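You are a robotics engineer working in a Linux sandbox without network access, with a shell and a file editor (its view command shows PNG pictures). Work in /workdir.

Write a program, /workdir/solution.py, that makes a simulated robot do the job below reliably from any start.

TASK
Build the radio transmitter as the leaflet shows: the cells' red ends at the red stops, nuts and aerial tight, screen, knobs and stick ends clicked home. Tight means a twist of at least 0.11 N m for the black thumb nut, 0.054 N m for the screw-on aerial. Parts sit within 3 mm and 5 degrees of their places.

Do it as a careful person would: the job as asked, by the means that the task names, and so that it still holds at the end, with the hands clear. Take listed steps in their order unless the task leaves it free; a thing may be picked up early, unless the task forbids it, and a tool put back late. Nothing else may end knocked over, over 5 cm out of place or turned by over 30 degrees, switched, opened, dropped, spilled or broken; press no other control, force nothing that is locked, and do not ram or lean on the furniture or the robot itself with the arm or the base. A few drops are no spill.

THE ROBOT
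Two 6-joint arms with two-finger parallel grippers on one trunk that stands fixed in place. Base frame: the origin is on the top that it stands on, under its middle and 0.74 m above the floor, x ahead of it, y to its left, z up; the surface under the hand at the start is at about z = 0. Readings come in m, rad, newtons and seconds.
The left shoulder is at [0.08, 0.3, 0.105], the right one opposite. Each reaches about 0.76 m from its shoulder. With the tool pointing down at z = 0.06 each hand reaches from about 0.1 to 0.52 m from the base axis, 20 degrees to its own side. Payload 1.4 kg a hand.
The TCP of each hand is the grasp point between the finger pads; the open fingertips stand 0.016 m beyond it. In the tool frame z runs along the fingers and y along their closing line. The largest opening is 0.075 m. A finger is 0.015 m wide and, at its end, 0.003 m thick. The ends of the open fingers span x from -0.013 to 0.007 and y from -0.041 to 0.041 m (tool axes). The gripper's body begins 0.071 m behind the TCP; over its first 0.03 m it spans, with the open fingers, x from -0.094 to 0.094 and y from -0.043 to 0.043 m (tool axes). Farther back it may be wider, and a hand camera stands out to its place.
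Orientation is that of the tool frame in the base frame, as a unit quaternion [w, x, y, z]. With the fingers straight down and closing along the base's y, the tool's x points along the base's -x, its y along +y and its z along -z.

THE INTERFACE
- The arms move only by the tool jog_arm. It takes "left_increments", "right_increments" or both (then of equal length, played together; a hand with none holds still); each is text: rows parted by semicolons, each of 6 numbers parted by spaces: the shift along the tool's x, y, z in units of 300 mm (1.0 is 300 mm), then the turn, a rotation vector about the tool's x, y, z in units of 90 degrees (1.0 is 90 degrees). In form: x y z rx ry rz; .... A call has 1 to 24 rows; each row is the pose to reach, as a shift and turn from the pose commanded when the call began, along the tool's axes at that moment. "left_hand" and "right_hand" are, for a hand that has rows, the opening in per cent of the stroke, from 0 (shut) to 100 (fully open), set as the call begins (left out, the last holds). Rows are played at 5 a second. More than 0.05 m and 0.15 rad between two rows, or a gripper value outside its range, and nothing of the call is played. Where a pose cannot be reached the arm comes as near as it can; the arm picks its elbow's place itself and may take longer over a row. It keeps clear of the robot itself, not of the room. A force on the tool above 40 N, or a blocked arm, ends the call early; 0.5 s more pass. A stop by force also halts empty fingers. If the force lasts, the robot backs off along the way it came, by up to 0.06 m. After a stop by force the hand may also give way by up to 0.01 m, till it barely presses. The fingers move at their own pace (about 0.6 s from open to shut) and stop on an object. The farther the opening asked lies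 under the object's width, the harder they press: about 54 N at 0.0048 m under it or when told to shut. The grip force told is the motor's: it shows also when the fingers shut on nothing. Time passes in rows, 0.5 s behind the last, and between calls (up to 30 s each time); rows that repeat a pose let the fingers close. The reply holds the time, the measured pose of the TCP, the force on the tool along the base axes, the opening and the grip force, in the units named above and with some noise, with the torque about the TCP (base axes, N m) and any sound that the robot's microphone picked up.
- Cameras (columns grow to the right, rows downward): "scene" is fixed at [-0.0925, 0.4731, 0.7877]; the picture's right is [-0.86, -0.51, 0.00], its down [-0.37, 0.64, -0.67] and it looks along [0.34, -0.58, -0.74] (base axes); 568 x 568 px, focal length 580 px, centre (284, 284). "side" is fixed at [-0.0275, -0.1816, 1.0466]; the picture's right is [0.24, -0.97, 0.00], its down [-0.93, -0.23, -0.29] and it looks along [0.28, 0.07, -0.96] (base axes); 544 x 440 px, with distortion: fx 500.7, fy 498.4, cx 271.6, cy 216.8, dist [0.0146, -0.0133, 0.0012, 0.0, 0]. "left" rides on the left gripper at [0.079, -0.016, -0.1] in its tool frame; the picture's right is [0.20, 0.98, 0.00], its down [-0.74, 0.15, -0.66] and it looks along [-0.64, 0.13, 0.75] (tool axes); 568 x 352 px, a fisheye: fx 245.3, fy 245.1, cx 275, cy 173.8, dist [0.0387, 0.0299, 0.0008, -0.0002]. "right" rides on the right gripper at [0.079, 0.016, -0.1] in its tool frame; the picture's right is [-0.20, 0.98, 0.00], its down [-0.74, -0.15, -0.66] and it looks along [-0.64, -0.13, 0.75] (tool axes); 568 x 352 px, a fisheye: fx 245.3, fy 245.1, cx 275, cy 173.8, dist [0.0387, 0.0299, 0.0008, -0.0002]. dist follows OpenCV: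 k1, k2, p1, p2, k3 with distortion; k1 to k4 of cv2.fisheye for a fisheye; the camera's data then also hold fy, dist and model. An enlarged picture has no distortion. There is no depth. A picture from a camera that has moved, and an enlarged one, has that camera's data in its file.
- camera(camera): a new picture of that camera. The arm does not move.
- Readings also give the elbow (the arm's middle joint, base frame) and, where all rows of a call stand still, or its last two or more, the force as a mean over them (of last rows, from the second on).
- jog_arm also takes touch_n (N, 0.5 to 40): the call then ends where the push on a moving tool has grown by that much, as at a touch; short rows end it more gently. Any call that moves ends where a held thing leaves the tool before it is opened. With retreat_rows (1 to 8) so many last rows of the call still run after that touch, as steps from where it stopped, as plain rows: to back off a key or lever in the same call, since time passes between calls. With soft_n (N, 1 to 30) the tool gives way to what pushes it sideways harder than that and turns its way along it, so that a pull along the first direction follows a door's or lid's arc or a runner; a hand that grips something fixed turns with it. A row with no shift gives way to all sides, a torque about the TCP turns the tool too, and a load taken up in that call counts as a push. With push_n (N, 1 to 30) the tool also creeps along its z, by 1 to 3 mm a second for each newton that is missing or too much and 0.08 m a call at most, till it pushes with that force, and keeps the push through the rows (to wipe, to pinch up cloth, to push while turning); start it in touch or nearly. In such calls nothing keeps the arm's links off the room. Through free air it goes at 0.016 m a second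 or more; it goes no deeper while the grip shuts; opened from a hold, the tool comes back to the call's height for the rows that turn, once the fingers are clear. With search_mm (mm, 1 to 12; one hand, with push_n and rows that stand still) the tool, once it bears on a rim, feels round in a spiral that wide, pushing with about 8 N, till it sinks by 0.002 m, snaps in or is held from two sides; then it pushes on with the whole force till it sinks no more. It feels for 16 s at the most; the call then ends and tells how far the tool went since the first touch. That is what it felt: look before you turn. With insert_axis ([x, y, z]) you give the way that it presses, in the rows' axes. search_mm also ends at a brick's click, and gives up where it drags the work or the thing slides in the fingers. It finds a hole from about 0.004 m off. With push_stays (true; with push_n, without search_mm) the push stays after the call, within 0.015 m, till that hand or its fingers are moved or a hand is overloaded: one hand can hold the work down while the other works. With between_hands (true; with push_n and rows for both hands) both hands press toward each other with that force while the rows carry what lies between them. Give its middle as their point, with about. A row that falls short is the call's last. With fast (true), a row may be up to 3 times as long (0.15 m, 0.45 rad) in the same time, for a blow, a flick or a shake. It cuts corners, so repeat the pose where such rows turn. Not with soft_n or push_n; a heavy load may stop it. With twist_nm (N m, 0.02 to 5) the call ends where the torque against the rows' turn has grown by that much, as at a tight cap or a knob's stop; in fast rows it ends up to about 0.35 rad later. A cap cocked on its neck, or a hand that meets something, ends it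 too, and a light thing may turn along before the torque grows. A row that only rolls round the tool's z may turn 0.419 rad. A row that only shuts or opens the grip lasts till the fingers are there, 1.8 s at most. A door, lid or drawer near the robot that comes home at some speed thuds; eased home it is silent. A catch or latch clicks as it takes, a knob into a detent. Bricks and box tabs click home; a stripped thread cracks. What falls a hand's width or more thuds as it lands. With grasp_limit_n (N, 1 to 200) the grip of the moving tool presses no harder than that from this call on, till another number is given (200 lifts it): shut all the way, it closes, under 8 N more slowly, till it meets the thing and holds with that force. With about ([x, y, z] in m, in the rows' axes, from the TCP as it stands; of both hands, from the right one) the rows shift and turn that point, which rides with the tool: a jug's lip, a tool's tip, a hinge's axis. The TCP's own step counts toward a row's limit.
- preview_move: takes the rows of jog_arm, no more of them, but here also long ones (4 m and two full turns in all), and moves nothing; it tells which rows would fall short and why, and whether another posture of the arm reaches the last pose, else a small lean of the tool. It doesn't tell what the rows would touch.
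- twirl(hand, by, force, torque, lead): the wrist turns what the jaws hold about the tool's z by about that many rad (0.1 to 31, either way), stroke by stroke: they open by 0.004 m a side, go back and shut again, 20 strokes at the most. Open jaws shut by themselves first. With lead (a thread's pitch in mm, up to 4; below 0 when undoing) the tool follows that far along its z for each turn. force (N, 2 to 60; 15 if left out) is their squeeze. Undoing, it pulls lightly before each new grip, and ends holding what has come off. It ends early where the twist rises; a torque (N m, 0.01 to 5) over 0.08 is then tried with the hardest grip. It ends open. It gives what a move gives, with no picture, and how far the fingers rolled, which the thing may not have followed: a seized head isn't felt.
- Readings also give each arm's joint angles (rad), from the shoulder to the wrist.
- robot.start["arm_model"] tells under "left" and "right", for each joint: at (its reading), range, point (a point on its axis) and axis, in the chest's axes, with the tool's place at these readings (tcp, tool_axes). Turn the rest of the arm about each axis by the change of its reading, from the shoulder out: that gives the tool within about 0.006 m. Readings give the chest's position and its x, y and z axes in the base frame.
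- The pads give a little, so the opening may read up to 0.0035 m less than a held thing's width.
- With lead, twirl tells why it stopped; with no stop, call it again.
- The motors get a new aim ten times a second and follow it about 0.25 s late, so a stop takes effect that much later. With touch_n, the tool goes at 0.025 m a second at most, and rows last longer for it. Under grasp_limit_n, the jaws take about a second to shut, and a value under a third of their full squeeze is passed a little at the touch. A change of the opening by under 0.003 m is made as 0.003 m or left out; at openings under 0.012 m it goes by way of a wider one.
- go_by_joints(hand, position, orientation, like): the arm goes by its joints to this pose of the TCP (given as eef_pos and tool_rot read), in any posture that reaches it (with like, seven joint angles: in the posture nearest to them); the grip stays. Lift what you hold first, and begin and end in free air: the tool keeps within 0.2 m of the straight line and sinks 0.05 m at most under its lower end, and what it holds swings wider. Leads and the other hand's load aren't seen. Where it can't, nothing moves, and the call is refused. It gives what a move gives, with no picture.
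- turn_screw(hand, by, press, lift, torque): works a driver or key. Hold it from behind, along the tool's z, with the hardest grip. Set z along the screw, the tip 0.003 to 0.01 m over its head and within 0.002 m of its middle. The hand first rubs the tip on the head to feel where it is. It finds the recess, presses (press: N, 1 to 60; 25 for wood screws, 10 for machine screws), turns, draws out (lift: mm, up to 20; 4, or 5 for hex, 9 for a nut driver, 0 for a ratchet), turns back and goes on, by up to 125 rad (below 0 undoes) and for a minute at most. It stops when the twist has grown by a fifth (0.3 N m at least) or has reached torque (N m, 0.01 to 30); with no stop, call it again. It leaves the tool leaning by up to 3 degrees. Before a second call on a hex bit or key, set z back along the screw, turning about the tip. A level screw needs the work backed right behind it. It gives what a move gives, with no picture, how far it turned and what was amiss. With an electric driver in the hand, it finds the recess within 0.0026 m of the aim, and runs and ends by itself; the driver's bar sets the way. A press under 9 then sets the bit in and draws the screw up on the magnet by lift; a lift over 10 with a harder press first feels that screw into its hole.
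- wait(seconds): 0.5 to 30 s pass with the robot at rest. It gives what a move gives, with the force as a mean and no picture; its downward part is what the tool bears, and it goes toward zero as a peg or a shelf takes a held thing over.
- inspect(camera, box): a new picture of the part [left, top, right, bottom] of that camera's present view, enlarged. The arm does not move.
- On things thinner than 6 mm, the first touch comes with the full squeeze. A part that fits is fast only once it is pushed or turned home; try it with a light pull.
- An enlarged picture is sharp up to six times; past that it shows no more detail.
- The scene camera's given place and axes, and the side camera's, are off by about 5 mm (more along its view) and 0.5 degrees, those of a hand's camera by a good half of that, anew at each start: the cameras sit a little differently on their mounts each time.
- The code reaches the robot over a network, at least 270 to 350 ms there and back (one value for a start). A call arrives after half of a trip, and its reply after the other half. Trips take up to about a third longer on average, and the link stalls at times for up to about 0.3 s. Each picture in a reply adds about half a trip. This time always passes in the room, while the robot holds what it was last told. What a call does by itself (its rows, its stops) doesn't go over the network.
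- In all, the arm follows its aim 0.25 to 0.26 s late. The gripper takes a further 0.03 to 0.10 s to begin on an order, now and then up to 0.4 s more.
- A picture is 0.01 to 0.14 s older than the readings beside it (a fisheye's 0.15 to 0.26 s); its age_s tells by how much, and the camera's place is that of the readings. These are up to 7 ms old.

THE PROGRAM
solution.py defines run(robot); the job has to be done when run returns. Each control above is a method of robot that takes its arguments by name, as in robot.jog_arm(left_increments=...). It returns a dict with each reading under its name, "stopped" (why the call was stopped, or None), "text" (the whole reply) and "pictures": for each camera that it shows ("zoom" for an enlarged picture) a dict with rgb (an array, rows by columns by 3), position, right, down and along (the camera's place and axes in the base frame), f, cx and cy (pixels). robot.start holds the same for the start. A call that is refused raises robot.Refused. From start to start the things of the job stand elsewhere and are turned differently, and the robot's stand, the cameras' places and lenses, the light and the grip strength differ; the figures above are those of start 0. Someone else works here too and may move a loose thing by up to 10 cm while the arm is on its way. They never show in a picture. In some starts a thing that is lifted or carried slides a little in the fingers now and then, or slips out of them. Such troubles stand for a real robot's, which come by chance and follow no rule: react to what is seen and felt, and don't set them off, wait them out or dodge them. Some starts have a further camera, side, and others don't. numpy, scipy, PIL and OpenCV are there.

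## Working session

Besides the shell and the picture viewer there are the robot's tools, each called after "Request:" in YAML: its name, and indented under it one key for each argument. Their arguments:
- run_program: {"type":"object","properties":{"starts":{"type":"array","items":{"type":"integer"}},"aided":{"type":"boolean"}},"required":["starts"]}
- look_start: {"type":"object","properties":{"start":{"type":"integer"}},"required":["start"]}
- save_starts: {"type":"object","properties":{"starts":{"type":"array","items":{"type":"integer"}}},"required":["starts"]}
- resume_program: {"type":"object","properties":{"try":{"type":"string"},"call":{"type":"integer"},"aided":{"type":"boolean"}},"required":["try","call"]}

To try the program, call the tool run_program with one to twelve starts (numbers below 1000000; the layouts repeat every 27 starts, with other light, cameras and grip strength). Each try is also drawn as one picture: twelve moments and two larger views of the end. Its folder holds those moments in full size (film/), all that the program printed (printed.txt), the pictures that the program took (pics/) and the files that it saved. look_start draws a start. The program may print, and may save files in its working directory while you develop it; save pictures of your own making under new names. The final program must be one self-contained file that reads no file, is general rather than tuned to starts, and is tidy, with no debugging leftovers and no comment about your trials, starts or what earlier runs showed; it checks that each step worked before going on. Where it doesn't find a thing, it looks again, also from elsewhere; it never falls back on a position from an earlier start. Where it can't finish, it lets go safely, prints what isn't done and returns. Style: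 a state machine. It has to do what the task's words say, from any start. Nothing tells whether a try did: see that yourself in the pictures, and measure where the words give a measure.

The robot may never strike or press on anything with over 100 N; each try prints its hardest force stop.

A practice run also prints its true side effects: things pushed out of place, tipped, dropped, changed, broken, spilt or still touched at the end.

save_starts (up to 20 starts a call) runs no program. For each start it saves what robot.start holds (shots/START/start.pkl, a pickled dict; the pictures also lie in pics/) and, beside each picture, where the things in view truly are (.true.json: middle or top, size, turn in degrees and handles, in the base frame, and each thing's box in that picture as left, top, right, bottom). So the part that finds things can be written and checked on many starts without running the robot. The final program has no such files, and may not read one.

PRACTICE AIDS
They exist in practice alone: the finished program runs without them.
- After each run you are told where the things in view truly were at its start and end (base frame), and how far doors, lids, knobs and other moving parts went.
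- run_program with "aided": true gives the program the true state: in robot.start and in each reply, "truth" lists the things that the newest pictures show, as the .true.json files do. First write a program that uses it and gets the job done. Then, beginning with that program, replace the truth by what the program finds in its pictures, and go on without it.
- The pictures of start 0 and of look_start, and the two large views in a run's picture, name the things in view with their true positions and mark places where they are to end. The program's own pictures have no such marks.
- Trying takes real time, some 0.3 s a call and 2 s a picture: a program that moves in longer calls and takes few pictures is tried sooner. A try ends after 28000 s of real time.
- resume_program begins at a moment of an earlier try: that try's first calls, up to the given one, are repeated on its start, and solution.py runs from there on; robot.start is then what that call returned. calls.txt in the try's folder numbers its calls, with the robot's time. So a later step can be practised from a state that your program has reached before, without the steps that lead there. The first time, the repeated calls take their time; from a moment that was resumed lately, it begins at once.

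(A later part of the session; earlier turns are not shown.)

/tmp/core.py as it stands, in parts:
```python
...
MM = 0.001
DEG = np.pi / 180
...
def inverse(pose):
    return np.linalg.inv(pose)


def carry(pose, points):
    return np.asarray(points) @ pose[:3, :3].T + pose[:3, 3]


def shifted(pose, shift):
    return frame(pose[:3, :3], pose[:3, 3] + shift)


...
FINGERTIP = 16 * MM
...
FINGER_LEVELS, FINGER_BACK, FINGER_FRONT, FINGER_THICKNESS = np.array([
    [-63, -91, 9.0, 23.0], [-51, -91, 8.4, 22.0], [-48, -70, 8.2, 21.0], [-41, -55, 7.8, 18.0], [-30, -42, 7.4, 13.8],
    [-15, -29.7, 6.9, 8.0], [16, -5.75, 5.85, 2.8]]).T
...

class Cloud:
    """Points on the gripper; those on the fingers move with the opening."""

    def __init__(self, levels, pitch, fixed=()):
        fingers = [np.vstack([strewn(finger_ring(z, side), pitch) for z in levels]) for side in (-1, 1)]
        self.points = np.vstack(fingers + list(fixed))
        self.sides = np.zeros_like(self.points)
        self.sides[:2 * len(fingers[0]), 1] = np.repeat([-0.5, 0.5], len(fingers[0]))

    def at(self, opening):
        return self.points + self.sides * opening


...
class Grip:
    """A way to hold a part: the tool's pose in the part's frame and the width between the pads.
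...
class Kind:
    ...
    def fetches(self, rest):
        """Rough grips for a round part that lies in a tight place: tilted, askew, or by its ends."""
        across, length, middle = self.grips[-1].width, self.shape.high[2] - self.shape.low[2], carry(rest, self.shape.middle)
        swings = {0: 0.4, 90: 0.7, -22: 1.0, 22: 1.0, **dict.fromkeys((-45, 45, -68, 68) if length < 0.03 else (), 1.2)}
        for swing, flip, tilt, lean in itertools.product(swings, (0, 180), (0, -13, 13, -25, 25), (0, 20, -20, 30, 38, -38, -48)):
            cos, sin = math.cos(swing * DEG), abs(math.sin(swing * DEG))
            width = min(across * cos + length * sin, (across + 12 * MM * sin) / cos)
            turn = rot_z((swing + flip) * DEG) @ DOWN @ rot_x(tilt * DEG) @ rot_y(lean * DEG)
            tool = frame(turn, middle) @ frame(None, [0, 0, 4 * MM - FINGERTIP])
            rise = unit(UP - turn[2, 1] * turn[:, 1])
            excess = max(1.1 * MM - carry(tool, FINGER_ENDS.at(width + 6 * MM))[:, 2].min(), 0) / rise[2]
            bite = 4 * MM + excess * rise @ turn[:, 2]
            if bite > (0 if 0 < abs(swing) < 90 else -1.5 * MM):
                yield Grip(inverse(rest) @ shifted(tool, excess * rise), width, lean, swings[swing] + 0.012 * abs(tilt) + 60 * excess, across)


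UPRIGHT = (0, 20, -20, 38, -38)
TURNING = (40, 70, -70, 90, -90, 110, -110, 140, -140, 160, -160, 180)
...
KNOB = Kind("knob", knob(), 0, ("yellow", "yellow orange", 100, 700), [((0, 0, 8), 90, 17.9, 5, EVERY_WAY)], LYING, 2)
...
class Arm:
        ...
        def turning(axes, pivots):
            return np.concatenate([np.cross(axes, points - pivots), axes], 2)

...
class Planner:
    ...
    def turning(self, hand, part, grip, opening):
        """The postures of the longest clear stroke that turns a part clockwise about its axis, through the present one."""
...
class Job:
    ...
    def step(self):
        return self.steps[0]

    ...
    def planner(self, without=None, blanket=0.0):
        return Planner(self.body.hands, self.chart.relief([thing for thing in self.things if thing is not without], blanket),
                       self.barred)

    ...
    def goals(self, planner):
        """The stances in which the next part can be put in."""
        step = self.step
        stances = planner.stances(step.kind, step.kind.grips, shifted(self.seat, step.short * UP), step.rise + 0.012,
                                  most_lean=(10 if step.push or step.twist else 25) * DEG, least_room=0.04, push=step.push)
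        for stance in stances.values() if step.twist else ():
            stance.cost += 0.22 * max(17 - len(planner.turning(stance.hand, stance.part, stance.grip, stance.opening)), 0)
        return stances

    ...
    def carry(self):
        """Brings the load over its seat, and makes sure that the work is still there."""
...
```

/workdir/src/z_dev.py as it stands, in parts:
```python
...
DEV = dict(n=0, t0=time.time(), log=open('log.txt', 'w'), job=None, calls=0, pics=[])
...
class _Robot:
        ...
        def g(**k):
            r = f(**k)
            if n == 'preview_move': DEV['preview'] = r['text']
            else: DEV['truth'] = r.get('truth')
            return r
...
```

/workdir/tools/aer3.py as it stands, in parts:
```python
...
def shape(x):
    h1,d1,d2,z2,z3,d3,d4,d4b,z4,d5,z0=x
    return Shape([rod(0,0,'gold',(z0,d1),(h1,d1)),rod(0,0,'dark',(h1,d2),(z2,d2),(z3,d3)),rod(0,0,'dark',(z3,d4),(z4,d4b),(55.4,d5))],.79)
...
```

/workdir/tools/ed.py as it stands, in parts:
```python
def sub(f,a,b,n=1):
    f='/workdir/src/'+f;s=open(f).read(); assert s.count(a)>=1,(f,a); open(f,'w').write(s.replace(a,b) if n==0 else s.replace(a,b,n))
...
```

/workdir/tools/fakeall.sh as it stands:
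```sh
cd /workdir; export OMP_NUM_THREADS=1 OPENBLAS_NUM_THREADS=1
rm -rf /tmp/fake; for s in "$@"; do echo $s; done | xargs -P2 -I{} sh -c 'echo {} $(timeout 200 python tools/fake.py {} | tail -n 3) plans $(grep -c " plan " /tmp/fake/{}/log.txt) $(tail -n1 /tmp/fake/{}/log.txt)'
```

```bash
cd /workdir; export OMP_NUM_THREADS=1 OPENBLAS_NUM_THREADS=1; PYTHONPATH=tools python - <<'E'
from ed import *
sub('m_job.py','most_lean=(10 if step.push or step.twist else 25) * DEG','most_lean=(10 if step.push else 25) * DEG')
sub('m_job.py','''            stance.cost += 0.22 * max(17 - len(planner.turning(stance.hand, stance.part, stance.grip, stance.opening)), 0)
''','''            stroke = planner.turning(stance.hand, stance.part, stance.grip, stance.opening)
            stance.cost += 0.22 * max(17 - len(stroke), 0) + 2.2 * bool(stance.grip.lean)
''')
E
cat src/[a-y]_*.py > /tmp/core.py; python tools/plan.py -v runs/028_start252/ck/0554.pkl | cut -c1-400
cat > /tmp/stop.py <<'E'
DEV['stop'] = lambda j, s: j.step.kind is KNOB
E
bash tools/build.sh src/z_dev.py /tmp/stop.py; echo /workdir/runs/028_start252/ck/0554.pkl > resume.txt; sed -n '551,556p' runs/028_start252/calls.txt
for s in 249 252; do grep -n "== choose aerial" runs/028_start$s/log.txt | head -1; done;  awk '$1>=777 && $1<=850' runs/028_start249/log.txt | grep -v 'travel\|take_aim\|ORACLE' | cut -c1-220 | head -60
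```

```text
028_start252 | hops 6 slow 1.4 | thumb nut@[ 0.27 -0.23] r0(0.0,0.0) l-20(0.1,2.3) | knob@[ 0.44 -0.04] r0(0.7,0.7) | knob@[ 0.45 -0.12] r0(0.2,0.0) l0(0.0,0.8) | stick end@[ 0.23 -0.2 ] l40(0.3,0.3) l0(0.0,0.1) | stick end@[ 0.28 -0.27] l40(0.3,0.3) l0(0.0,0.6) | aerial@[ 0.53 -0.15] r30r(0.9,0.8) l45(0.4,0.5) l0(0.0,0.2)
2745 solution.py
551 1001.8 s jog_arm
552 1003.1 s jog_arm
553 1004.9 s jog_arm
554 1005.3 s inspect
555 1009.1 s jog_arm
556 1010.2 s jog_arm
857: 777 1371.9 == choose aerial pat 1.00 real 2159 cpu 83 mem 345
1668:1431 2448.8 == choose aerial pat 1.00 real 3876 cpu 108 mem 357
 777 1371.9  pic 144 locate face shell True 0.635 360 moved [ 0.63  0.23  0.04 -0.07  0.02 -0.51] z 18.2 tilt 0.07
 777 1371.9    seated? stick end 0.852 [-0.6  -0.01  1.14 -0.04  0.65  0.  ]
 777 1371.9 == choose aerial pat 1.00 real 2159 cpu 83 mem 345
 777 1371.9 plan aerial [ 0.63 -0.23  0.01] 2 1.2s [('right', -38, 'rough', 11, 21, 0.73, array([ 0.6 , -0.23,  0.01])), ('right', -38, 'rough', 11, 21, 0.75, array([ 0.14, -0.04,  0.01]))]
 777 1371.9 == approach aerial pat 0.97 real 2160 cpu 84 mem 345
 782 1378.8  pic 145 locate aerial True 0.756 293 moved [ 0.26 -0.04  0.45  0.11  0.33 -0.74] z 9.4 tilt 95.54
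 782 1378.8 merit 0.824
 782 1378.8 == grasp aerial pat 0.97 real 2166 cpu 85 mem 345
 783 1381.8    glide [ 38.71   6.18 -56.34] left [-0.35 -1.05  0.2  -0.07  0.03  0.06]
 784 1383.4    glide [  8.15   0.37 -10.84] left [ 0.34  0.9  -0.01  0.05 -0.08 -0.1 ]
 785 1384.4    glide [ 0.34  0.9  -0.01] left [-0.06 -0.14  0.07 -0.1   0.24  0.05]
 786 1386.2    jog_arm right {'right_hand': 0.0} F [2.5, 0.5, 0.6] T 0.02 op 0.014 56.1  
 788 1389.6    glide [-46.97  -7.74  67.05] left [ 0.51 -0.69  0.79 -0.17 -0.02 -0.18]
 788 1389.6 == choose aerial pat 0.92 real 2173 cpu 85 mem 345
 788 1389.6 plan aerial [ 0.63 -0.23  0.01] 2 1.4s [('right', -48, 'rough', 11, 21, 0.8, array([ 0.6 , -0.24,  0.01])), ('right', -48, 'rough', 11, 21, 0.82, array([ 0.14, -0.04,  0.01]))]
 788 1389.6 == approach aerial pat 0.90 real 2175 cpu 86 mem 345
 793 1394.4  pic 146 locate aerial True 0.761 242 moved [ 1.03  0.02 -0.15 -0.3  -0.23  1.32] z 9.3 tilt 95.37
 793 1394.4 merit 0.826
 793 1394.4 == grasp aerial pat 0.90 real 2179 cpu 86 mem 345
 794 1397.6    glide [ 54.68   8.56 -56.11] left [ 0.4  -0.09  1.37  0.12  0.22 -0.06]
 795 1399.2    glide [10.68  1.48 -8.  ] left [ 0.34  0.05 -0.36 -0.07  0.14  0.05]
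 796 1401.0    jog_arm right {'right_hand': 0.0} F [-2.4, -0.1, 0.3] T -0.05 op 0.014 56.1  
 798 1404.3    glide [-65.27 -10.59  65.25] left [-0.95 -0.64  0.52 -0.14 -0.17  0.  ]
 798 1404.3 == choose aerial pat 0.85 real 2187 cpu 86 mem 345
 798 1404.3 plan aerial [ 0.63 -0.23  0.01] 2 1.2s [('right', -48, 'rough', 11, 21, 0.8, array([ 0.6 , -0.24,  0.01])), ('right', -48, 'rough', 11, 21, 0.82, array([ 0.14, -0.04,  0.01]))]
 798 1404.3 == approach aerial pat 0.82 real 2188 cpu 88 mem 345
 803 1408.8  pic 147 locate aerial True 0.74 238 moved [ 0.7  -0.25 -0.34  0.34  0.01  0.16] z 8.9 tilt 95.31
 803 1408.8 merit 0.812
 803 1408.8 == grasp aerial pat 0.82 real 2194 cpu 88 mem 345
 804 1412.2    glide [ 56.59   9.56 -57.36] left [ 0.93 -0.81 -0.96 -0.14  0.24  0.15]
 805 1414.0    glide [ 11.18   1.   -10.33] left [ 1.15  0.25 -0.07  0.   -0.12  0.18]
 806 1415.0    glide [ 1.15  0.25 -0.07] left [ 0.58  0.17 -0.17 -0.01  0.1  -0.02]
 807 1416.8    jog_arm right {'right_hand': 0.0} F [-2.2, 0.0, -0.4] T 0.02 op 0.014 55.9  
 809 1420.2    glide [-66.72 -12.28  66.09] left [-2.3  -0.31  1.02 -0.1  -0.02 -0.05]
 809 1420.2 == choose aerial pat 0.77 real 2203 cpu 88 mem 345
 809 1420.2 plan aerial [ 0.63 -0.23  0.01] 2 1.3s [('right', -48, 'rough', 11, 21, 0.8, array([ 0.61, -0.24,  0.01])), ('right', -48, 'rough', 11, 21, 0.82, array([ 0.14, -0.04,  0.01]))]
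 809 1420.2 == approach aerial pat 0.75 real 2204 cpu 89 mem 345
 814 1424.7  pic 148 locate aerial True 0.762 241 moved [ 0.49 -0.25  0.06  0.05  0.07  0.43] z 9.0 tilt 95.38
 814 1424.7 merit 0.817
 814 1424.7 == grasp aerial pat 0.75 real 2210 cpu 89 mem 345
 815 1427.8    glide [ 56.44   9.84 -51.76] left [-0.8  -1.04  1.12 -0.2   0.08 -0.08]
 816 1429.4    glide [ 9.44  0.8  -8.25] left [ 1.22 -0.23  0.08  0.12 -0.05  0.07]
 817 1430.4    glide [ 1.22 -0.23  0.08] left [ 0.05  0.2  -0.71 -0.01  0.15 -0.21]
 818 1432.2    jog_arm right {'right_hand': 0.0} F [-1.8, -0.1, 0.1] T -0.02 op 0.014 56.4  
 820 1435.6    glide [-68.12 -11.59  60.54] left [-1.65 -1.34  0.31 -0.1   0.09  0.06]
 820 1435.6 == choose aerial pat 0.70 real 2220 cpu 89 mem 345
 820 1435.6 plan aerial [ 0.63 -0.23  0.01] 2 1.3s [('right', -48, 'rough', 11, 21, 0.8, array([ 0.61, -0.24,  0.01])), ('right', -48, 'rough', 11, 21, 0.82, array([ 0.14, -0.04,  0.01]))]
 820 1435.6 == approach aerial pat 0.67 real 2221 cpu 91 mem 345
 825 1440.1  pic 149 locate aerial True 0.749 240 moved [ 0.4   0.03 -0.02  0.    0.07  0.03] z 9.0 tilt 95.44
 825 1440.1 merit 0.818
 825 1440.1 == grasp aerial pat 0.67 real 2227 cpu 91 mem 345
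 826 1443.5    glide [ 55.13   9.57 -59.66] left [-0.71  0.22  1.8  -0.02 -0.2   0.15]
 827 1445.1    glide [ 9.52  2.14 -7.56] left [ 0.53  0.51 -0.34  0.07 -0.1  -0.05]
 828 1446.1    glide [ 0.53  0.51 -0.34] left [ 0.53  0.51 -0.34  0.    0.    0.  ]
 829 1447.1    glide [ 0.53  0.51 -0.34] left [ 0.53  0.51 -0.34  0.    0.    0.  ]
 830 1448.9    jog_arm right {'right_hand': 0.0} F [-1.9, 0.2, 0.0] T 0.01 op 0.014 56.1  
 832 1452.1    glide [-66.11 -11.49  68.6 ] left [-1.31  0.5   1.21 -0.06  0.04 -0.16]
 832 1452.1 == choose aerial pat 0.62 real 2239 cpu 91 mem 345
 832 1452.1 plan aerial [ 0.63 -0.23  0.01] 2 1.2s [('right', -38, 'rough', 11, 21, 1.07, array([ 0.61, -0.24,  0.01])), ('right', -38, 'rough', 11, 21, 1.06, array([ 0.14, -0.04,  0.01]))]
 832 1452.1 == approach aerial pat 0.60 real 2240 cpu 92 mem 345
```

```bash
cd /workdir; export OMP_NUM_THREADS=1 OPENBLAS_NUM_THREADS=1; awk '$1>=1431 && $1<=1490' runs/028_start252/log.txt | grep 'plan\|op 0' | cut -c1-200;  PYTHONPATH=tools python - <<'E'
from ed import *
sub('c_parts.py','''            if bite > (0 if 0 < abs(swing) < 90 else -1.5 * MM):
                yield Grip(inverse(rest) @ shifted(tool, excess * rise), width, lean, swings[swing] + 0.012 * abs(tilt) + 60 * excess, across)
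''','''            if bite > (0 if 0 < abs(swing) < 90 else -1.5 * MM):
                pose = inverse(rest) @ shifted(tool, excess * rise)
                width = max(width, pinched(carry(inverse(pose), self.shape.points)))
                yield Grip(pose, width, lean, swings[swing] + 0.012 * abs(tilt) + 60 * excess, across)
''')
sub('c_parts.py','''class Cloud:''','''def pinched(points):
    """How far apart the fingers are when they shut on the points."""
    x, y, z = points.T / MM
    between = (z < FINGERTIP / MM) & (x > np.interp(z, FINGER_LEVELS, FINGER_BACK)) & (x < np.interp(z, FINGER_LEVELS, FINGER_FRONT))
    return np.ptp(np.r_[y[between], 0]) * MM


class Cloud:''')
E
cp /tmp/core.py /tmp/core_old.py; cat src/[a-y]_*.py > /tmp/core.py; cd /tmp; python - <<'E'
import core,core_old,numpy as np
for a,b in zip(core.KINDS,core_old.KINDS):
    if a.rough_grips:
        d=np.array([g.width-h.width for g,h in zip(a.rough_grips,b.rough_grips)])*1e3
        print(a.name,len(d),(d>.3).sum(),d.max().round(1),np.unique(np.round([g.width*1e3 for g in a.rough_grips])))
E
```

```text
1431 2448.8 plan aerial [ 0.53 -0.15  0.01] 1 1.4s [('right', 30, 'rough', 11, 21, 0.88, array([ 0.51, -0.13,  0.01])), ('right', 30, 'rough', 11, 21, 0.77, array([ 0.28, -0.2 ,  0.01]))]
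1442 2470.5    jog_arm right {'right_hand': 0.0} F [0.6, 0.5, -0.1] T 0.02 op 0.015 54.8  
1444 2473.8 plan aerial [ 0.53 -0.15  0.01] 1 1.3s [('right', -38, 'rough', 11, 21, 0.8, array([ 0.51, -0.13,  0.01])), ('right', -38, 'rough', 11, 21, 0.74, array([ 0.14, -0.02,  0.01]))]
1455 2492.7    jog_arm right {'right_hand': 0.0} F [-0.4, -1.0, -0.4] T 0.01 op 0.014 55.0  
1457 2496.4 plan aerial [ 0.54 -0.15  0.01] 1 1.5s [('right', 20, 'rough', 11, 21, 1.01, array([ 0.52, -0.13,  0.01])), ('right', 20, 'rough', 11, 21, 0.66, array([ 0.28, -0.2 ,  0.01]))]
1468 2515.5    jog_arm right {'right_hand': 0.0} F [1.2, -0.1, 1.0] T 0.02 op 0.015 54.6  
1470 2518.8 plan aerial [ 0.54 -0.15  0.01] 1 1.4s [('right', -48, 'rough', 11, 18, 0.95, array([ 0.52, -0.13,  0.01])), ('right', -48, 'rough', 11, 21, 0.81, array([ 0.14, -0.02,  0.01]))]
1481 2539.2    jog_arm right {'right_hand': 0.0} F [-0.6, 0.9, 1.3] T 0.01 op 0.015 54.7  
1483 2542.5 plan aerial [ 0.54 -0.15  0.01] 1 1.6s [('right', 0, 'rough', 11, 21, 1.06, array([ 0.52, -0.13,  0.01])), ('right', 0, 'rough', 11, 21, 0.76, array([ 0.13, -0.1 ,  0.01]))]
cell 184 68 8.5 [18. 24. 25. 26. 28. 29. 31. 32. 33. 64. 65. 66.]
knob 424 66 5.0 [15. 17. 18. 19. 20. 21. 22. 23.]
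aerial 180 155 9.7 [11. 12. 13. 14. 15. 16. 17. 18. 19. 20. 21. 22. 23. 24. 25. 26. 56. 57.]
thumb nut 536 56 5.6 [18. 20. 21. 22. 24. 25. 27. 28.]
stick end 368 40 2.3 [14. 19. 20. 21. 22. 23. 24.]
```

Request:
resume_program:
  try: "028_start252"
  call: 554
  aided: true

```text
start 252: the program ran to its end; ended at 1263 s after 93 calls; force stops 0; side effects: none; picture: runs/030_start252/film.png
truly, at the start (base frame, m): transmitter back shell middle [0.382, 0.091, 0.026], turned -16.0 degrees; transmitter face shell middle [0.38, 0.293, 0.019], turned -94.0 degrees; main board middle [0.535, 0.445, 0.019], turned -48.0 degrees; radio module middle [0.508, -0.259, 0.023], turned -172.0 degrees; red stick gimbal middle [0.166, 0.161, 0.025], turned 173.0 degrees; toggle unit middle [0.11, -0.006, 0.026], turned 83.0 degrees; green round cell middle [0.282, -0.135, 0.009], turned 174.0 degrees; blue stick gimbal middle [0.247, 0.45, 0.025], turned 51.0 degrees; toggle unit middle [0.364, -0.194, 0.026], turned -53.0 degrees; green round cell middle [0.282, -0.059, 0.013], turned -95.0 degrees; display screen middle [0.388, -0.052, 0.01], turned 65.0 degrees; black thumb nut middle [0.19, -0.146, 0.009], turned 125.0 degrees; silver stick end middle [0.286, -0.271, 0.007], turned 117.0 degrees; yellow knob middle [0.454, -0.117, 0.008], turned -83.0 degrees; black thumb nut middle [0.273, -0.226, 0.009], turned -24.0 degrees; silver stick end middle [0.228, -0.204, 0.007], turned 154.0 degrees
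truly, at the end (base frame, m): transmitter back shell middle [0.381, 0.091, 0.026], turned -15.0 degrees; transmitter face shell middle [0.381, 0.091, 0.037], turned -15.0 degrees; main board middle [0.374, 0.065, 0.033], turned -15.0 degrees; radio module middle [0.394, 0.141, 0.027], turned -15.0 degrees; red stick gimbal middle [0.344, 0.116, 0.029], turned -105.0 degrees; toggle unit middle [0.452, 0.127, 0.03], turned -105.0 degrees; green round cell middle [0.401, 0.029, 0.02], turned -15.0 degrees; blue stick gimbal middle [0.425, 0.095, 0.029], turned 75.0 degrees; toggle unit middle [0.337, 0.157, 0.03], turned -15.0 degrees; green round cell middle [0.332, 0.048, 0.02], turned -15.0 degrees; display screen middle [0.374, 0.065, 0.026], turned -15.0 degrees; black thumb nut middle [0.309, 0.108, 0.05], turned 175.0 degrees; silver stick end middle [0.286, -0.271, 0.007], turned 117.0 degrees; yellow knob middle [0.454, -0.117, 0.008], turned -83.0 degrees; black thumb nut middle [0.453, 0.069, 0.05], turned -12.0 degrees; silver stick end middle [0.228, -0.204, 0.007], turned 154.0 degrees
```

```bash
cd /workdir; rm resume.txt; awk '$1>=590' runs/030_start252/log.txt | grep -v 'glide\|travel\|take_aim\|ORACLE' | cut -c1-200 | sed -n '1,22p;38,70p'
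```

```text
 590 1059.8  pic 6 load thumb nut True 0.547 off [-0.02 -0.25 -0.18  0.14  0.75 -0.15] 
 590 1059.8 == carry thumb nut pat 0.95 real 1184 cpu 5 mem 235
 592 1063.8  pic 7 load thumb nut True 0.661 off [ 0.11 -0.21 -0.29  0.08  0.92 -0.06] 
 592 1063.8  pic 7 locate face shell True 0.844 124 moved [ 1.33  0.7  -0.05  0.05  0.21 -0.08] z 18.1 tilt 0.22
 592 1063.8    guide back shell 0.65 38 [-1.1  -0.22 -0.05  0.03  0.   -0.28]
 592 1063.8 == align thumb nut pat 0.95 real 1191 cpu 5 mem 235
 596 1067.6  pic 8 load thumb nut True 0.677 off [ 0.06 -0.29 -0.23  0.31  0.92 -0.15] 
 596 1067.6  pic 8 locate face shell True 0.815 129 moved [0.1  0.3  0.19 0.03 0.21 0.11] z 18.4 tilt 0.21
 596 1067.6    guide back shell 0.687 27 [-0.1   0.03 -0.    0.   -0.    0.  ]
 597 1069.3 == insert thumb nut pat 0.95 real 1197 cpu 5 mem 235
 601 1075.4    press 2.5 [-0.11  0.23  4.65 -0.13 -0.11  0.15]
 601 1075.4 == start_thread thumb nut pat 0.95 real 1208 cpu 5 mem 235 h 4.7
 601 1075.4 == run_down thumb nut pat 0.95 real 1208 cpu 5 mem 235
 602 1080.2    stroke 10 by 1.44 left [-0.71  0.03 -2.3   0.27  0.36 -0.31]
 603 1083.9    stroke 12 by -3.01 left [ 0.83  0.38 -0.2   0.13 -0.04 -0.04]
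 604 1091.5    stroke 21 by 3.02 left [-0.63  0.93  1.65  0.13  0.05  0.17]
 605 1095.2    stroke 12 by -3.01 left [ 0.04 -0.24  0.58  0.16  0.08  0.14]
 606 1104.9    stroke 21 by 3.01 left [-1.43 -0.28  2.22 -0.09  0.26 -0.36]
 607 1108.6    stroke 12 by -3.01 left [ 0.94  0.67  0.8   0.04 -0.    0.37]
 608 1117.4    stroke 21 by 3.01 left [-1.94 -1.87  2.39 -0.45  0.45 -0.21]
 609 1121.1    stroke 12 by -3.01 left [ 1.83  0.38  0.61 -0.1  -0.17  0.18]
 610 1129.7    stroke 21 by 3.02 left [-1.23 -0.15  1.8  -0.42  0.55  0.36]
 626 1227.1    stroke 21 by 3.02 left [-1.42  0.03  2.31 -0.13  0.39 -0.12]
 627 1230.8    stroke 12 by -3.01 left [-0.67 -0.64  1.3   0.12 -0.04 -0.04]
 628 1234.9    jog_arm left {'twist_nm': 0.12, 'left_hand': 0.0} F [-1.1, 0.5, 0.2] T -0.06 op 0.021 55.3 STOP stopped in row 12 (left hand): the torque grew by the amount asked; the commanded pose is
 628 1234.9    stroke 21 by 1.14 left [   3.07    1.66    1.17    0.08    0.29 -105.31]
 628 1234.9 == tighten thumb nut pat 0.95 real 1556 cpu 6 mem 235
 630 1237.6    stroke 2 by 0.01 left [ 0.57  0.04  1.02  0.11 -0.01 -0.19]
 631 1237.6  pic 9 locate face shell True 0.621 317 moved [ 0.51 -0.04  0.15 -0.01  0.02  0.05] z 18.3 tilt 0.02
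 632 1239.7    stroke 2 by 0.00 left [ 0.22 -0.05  0.   -0.07 -0.07 -0.  ]
 633 1241.4    jog_arm left {'left_hand': 0.0} F [1.1, -1.0, -0.1] T -0.02 op 0.02 55.3  
 634 1243.0    press 8 [-2.   -0.68  0.38  0.43  1.17 24.01]
 635 1248.8    jog_arm left {'twist_nm': 0.2, 'left_hand': 0.0} F [1.2, -0.2, 0.8] T -0.06 op 0.02 54.7 STOP stopped in row 16 (left hand): the torque grew by the amount asked; the commanded pose is n
 635 1248.8    stroke 20 by 0.46 left [ -0.13  -0.77   0.21  -0.18   0.11 -13.15]
 637 1251.8    stroke 3 by -0.46 left [ 0.63  0.43  0.11  0.36 -0.11  0.19]
 638 1253.4    jog_arm left {'left_hand': 0.0} F [0.4, 1.2, -0.8] T -0.03 op 0.021 54.9  
 639 1255.1    press 8 [-2.2  -1.25  0.79  0.16  1.13 24.16]
 640 1256.6    jog_arm left {'twist_nm': 0.2, 'left_hand': 0.0} F [-0.8, -0.2, 0.3] T -0.09 op 0.021 54.7 STOP stopped in row 4 (left hand): the torque grew by the amount asked; the commanded pose is 
 640 1256.6    stroke 20 by 0.03 left [  0.92   0.53  -0.24   0.16   0.25 -38.8 ]
 640 1256.6 == check thumb nut pat 0.94 real 1590 cpu 6 mem 235 h 1.9
 645 1262.0  pic 10 locate face shell True 0.633 271 moved [ 0.48  0.43  0.    0.1   0.01 -0.04] z 18.2 tilt 0.10
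 645 1262.0    seated? thumb nut 0.783 [ 0.28  0.17 -0.02 -0.02  1.98 -1.08]
 645 1262.0 == choose knob pat 1.00 real 1599 cpu 6 mem 235
 645 1262.0 end real 1599 cpu 6
```

```bash
cd /workdir; awk '$1>=160 && $1<=215' runs/028_start247/log.txt | grep -v 'travel\|take_aim\|ORACLE' | cut -c1-260 | sed -n '1,50p'; grep -h "plan screen" runs/028_start247/log.txt | cut -c1-220
```

```text
 160  329.9    glide [ -0.4   -1.25 -13.81] left [ 0.84 -0.39  1.06  0.01  0.14  0.2 ]
 161  330.9    glide [ 0.84 -0.39  1.06] left [ 0.25  0.36  1.67  0.43  0.09 -0.01]
 162  330.9  pic 58 load screen True 0.814 off [ 0.85 -0.61 -1.05 -0.11 -0.    0.27] 
 162  330.9  pic 58 locate back shell True 0.676 544 moved [-1.26  2.67 -0.47  0.04  0.02 -0.11] z -0.5 tilt 0.04
 162  330.9    guide board 0.563 160 [ 0.72  0.54 -0.03 -0.05 -0.04 -0.71]
 163  333.0    glide [0.09 3.64 0.03] left [ 0.56  0.01 -1.09 -0.2   0.01  0.04]
 164  333.0  pic 59 load screen True 0.803 off [ 0.95 -0.6  -1.14 -0.23  0.09  0.25] 
 164  333.0  pic 59 locate back shell True 0.66 506 moved [-0.47 -0.47 -0.33  0.02  0.05  0.03] z -0.3 tilt 0.05
 164  333.0    guide board 0.759 156 [ 0.49  0.53 -0.04  0.01 -0.01  0.5 ]
 165  335.0    glide [ 0.54  0.11 -1.26] left [ 0.08 -0.13  1.21  0.18 -0.    0.11]
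 166  336.1    glide [ 0.08 -0.13  1.21] left [-0.01  1.05  0.5   0.35  0.04  0.05]
 167  337.1    glide [-0.01  1.05  0.5 ] left [ 0.68  0.08  0.25  0.13 -0.24 -0.33]
 168  338.2    glide [0.68 0.08 0.25] left [-1.16  1.08 -0.78  0.03  0.1   0.11]
 168  338.2 == insert screen pat 0.95 real 483 cpu 44 mem 332
 169  339.7    glide [-1.16  1.09 -5.  ] left [-0.63  0.21  3.17 -0.16  0.07  0.09]
 170  340.9    glide [-0.63  0.21 -2.12] left [-0.14 -0.47 -1.54 -0.41  0.01  0.1 ]
 171  341.9    glide [-0.14 -0.47 -1.54] left [-0.39 -0.03 -1.09 -0.27  0.09  0.07]
 172  343.0    glide [-0.39 -0.03 -1.09] left [-0.12 -0.32 -1.54 -0.14 -0.08 -0.  ]
 173  344.0    glide [-0.12 -0.32 -1.54] left [-0.73 -0.06 -1.53 -0.18  0.27  0.03]
 174  345.7    press 2.5 [-0.04 -0.62  1.9   0.63 -0.05  0.02]
 174  345.7 == push screen pat 0.95 real 495 cpu 44 mem 332 h 1.9
 175  347.3    press 10 [-0.7  -0.82  0.42  0.9   0.13  0.03]
 176  348.8    jog_arm right {} F [-0.3, 1.5, 12.7] T -0.02 op 0.023 53.8  
 176  348.8    press 18 [-1.09 -0.98 -0.04  0.7   0.29 -0.  ]
 178  351.1    jog_arm right {} F [0.5, 4.3, 13.4] T -0.03 op 0.023 54.2  
 178  351.1    press 25 [-0.67 -0.74 -0.05  0.79  0.15  0.02]
 180  353.5    jog_arm right {} F [-0.6, 0.9, 11.2] T -0.01 op 0.023 53.9  
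 180  353.5    press 31 [-0.77 -1.16 -0.17  0.81  0.27  0.07]
 182  355.9    jog_arm right {} F [-0.1, -0.1, 9.4] T -0.01 op 0.023 53.7  
 182  355.9    press 36 [-0.45 -1.19 -0.25  0.79  0.15  0.  ]
 182  355.9 == retry screen pat 0.95 real 509 cpu 44 mem 332 h -0.2
 185  360.2    glide [ 0.    0.   15.23] left [-0.36 -0.51 -0.04 -0.2   0.16 -0.03]
 185  360.2 == carry screen pat 0.89 real 514 cpu 44 mem 332
 187  361.7  pic 60 load screen True 0.786 off [ 0.97 -0.59 -1.17 -0.29  0.16  0.23] 
 187  361.7  pic 60 locate back shell True 0.678 587 moved [-0.48  0.27 -0.34 -0.03  0.02 -0.11] z -0.3 tilt 0.04
 187  361.7    guide board 0.874 150 [ 0.12 -0.78 -0.04  0.01 -0.01  0.22]
 187  361.7 == align screen pat 0.89 real 518 cpu 44 mem 332
 188  364.1    glide [ -0.19  -1.03 -27.87] left [-0.42  0.52  1.9   0.14  0.09  0.17]
 189  364.1  pic 61 load screen True 0.803 off [ 0.96 -0.62 -1.18 -0.19  0.15  0.19] 
 189  364.1  pic 61 locate back shell True 0.66 517 moved [ 1.1   0.72 -0.08  0.06  0.05  0.06] z -0.1 tilt 0.08
 189  364.1    guide board 0.717 171 [-0.4   0.03  0.14  0.02  0.02 -0.24]
 190  366.0    glide [0.3  1.21 2.17] left [ 0.16  0.22 -0.71  0.01 -0.01 -0.14]
 191  367.1    glide [ 0.16  0.22 -0.71] left [ 0.16  0.22 -0.91 -0.    0.    0.05]
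 192  368.1    glide [ 0.16  0.22 -0.91] left [ 0.14  0.12 -0.81  0.    0.    0.  ]
 193  369.3    glide [ 0.14  0.12 -0.81] left [ 0.01  0.01 -1.01  0.   -0.   -0.06]
 193  369.3 == insert screen pat 0.89 real 527 cpu 44 mem 332
 194  370.8    glide [ 0.    0.01 -5.  ] left [ 0.08  0.55  0.97 -0.03 -0.01  0.05]
 195  372.2    glide [ 0.08  0.55 -4.54] left [-0.04  0.08 -1.01 -0.14  0.02  0.05]
 196  373.9    press 2.5 [-0.29 -0.21  1.76  0.28  0.07  0.05]
 196  373.9 == push screen pat 0.89 real 533 cpu 44 mem 332 h 1.8
 137  292.4 plan screen [ 0.34 -0.13  0.01] 5 0.0s [('right', 0, '', 24, 38, 0.01, array([ 0.34, -0.13,  0.  ])), ('right', 0, '', 24, 38, 0.84, array([0.18, 0.14, 0.02]))]
 145  305.6 plan screen [ 0.42 -0.14  0.01] 5 0.0s [('right', 0, '', 24, 38, 0.29, array([ 0.42, -0.14,  0.  ])), ('right', 0, '', 24, 38, 0.84, array([0.18, 0.14, 0.02]))]
 215  403.5 plan screen [ 0.29 -0.02  0.01] 4 0.0s [('left', 0, '', 24, 38, 0.21, array([ 0.29, -0.02,  0.  ])), ('left', 0, '', 24, 38, 0.03, array([0.18, 0.14, 0.02]))]
```

```bash
cd /workdir; export OMP_NUM_THREADS=1 OPENBLAS_NUM_THREADS=1; ls resume.txt stop.txt drops.txt 2>&1 | cut -c1-60; bash tools/build.sh src/z_dev.py; bash tools/fakeall.sh 9 20
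```

```text
ls: cannot access 'resume.txt': No such file or directory
ls: cannot access 'stop.txt': No such file or directory
ls: cannot access 'drops.txt': No such file or directory
2753 solution.py
20 plans 24 912 1371.4 end real 28 cpu 30
9 plans 26 936 1453.6 end real 31 cpu 32
```

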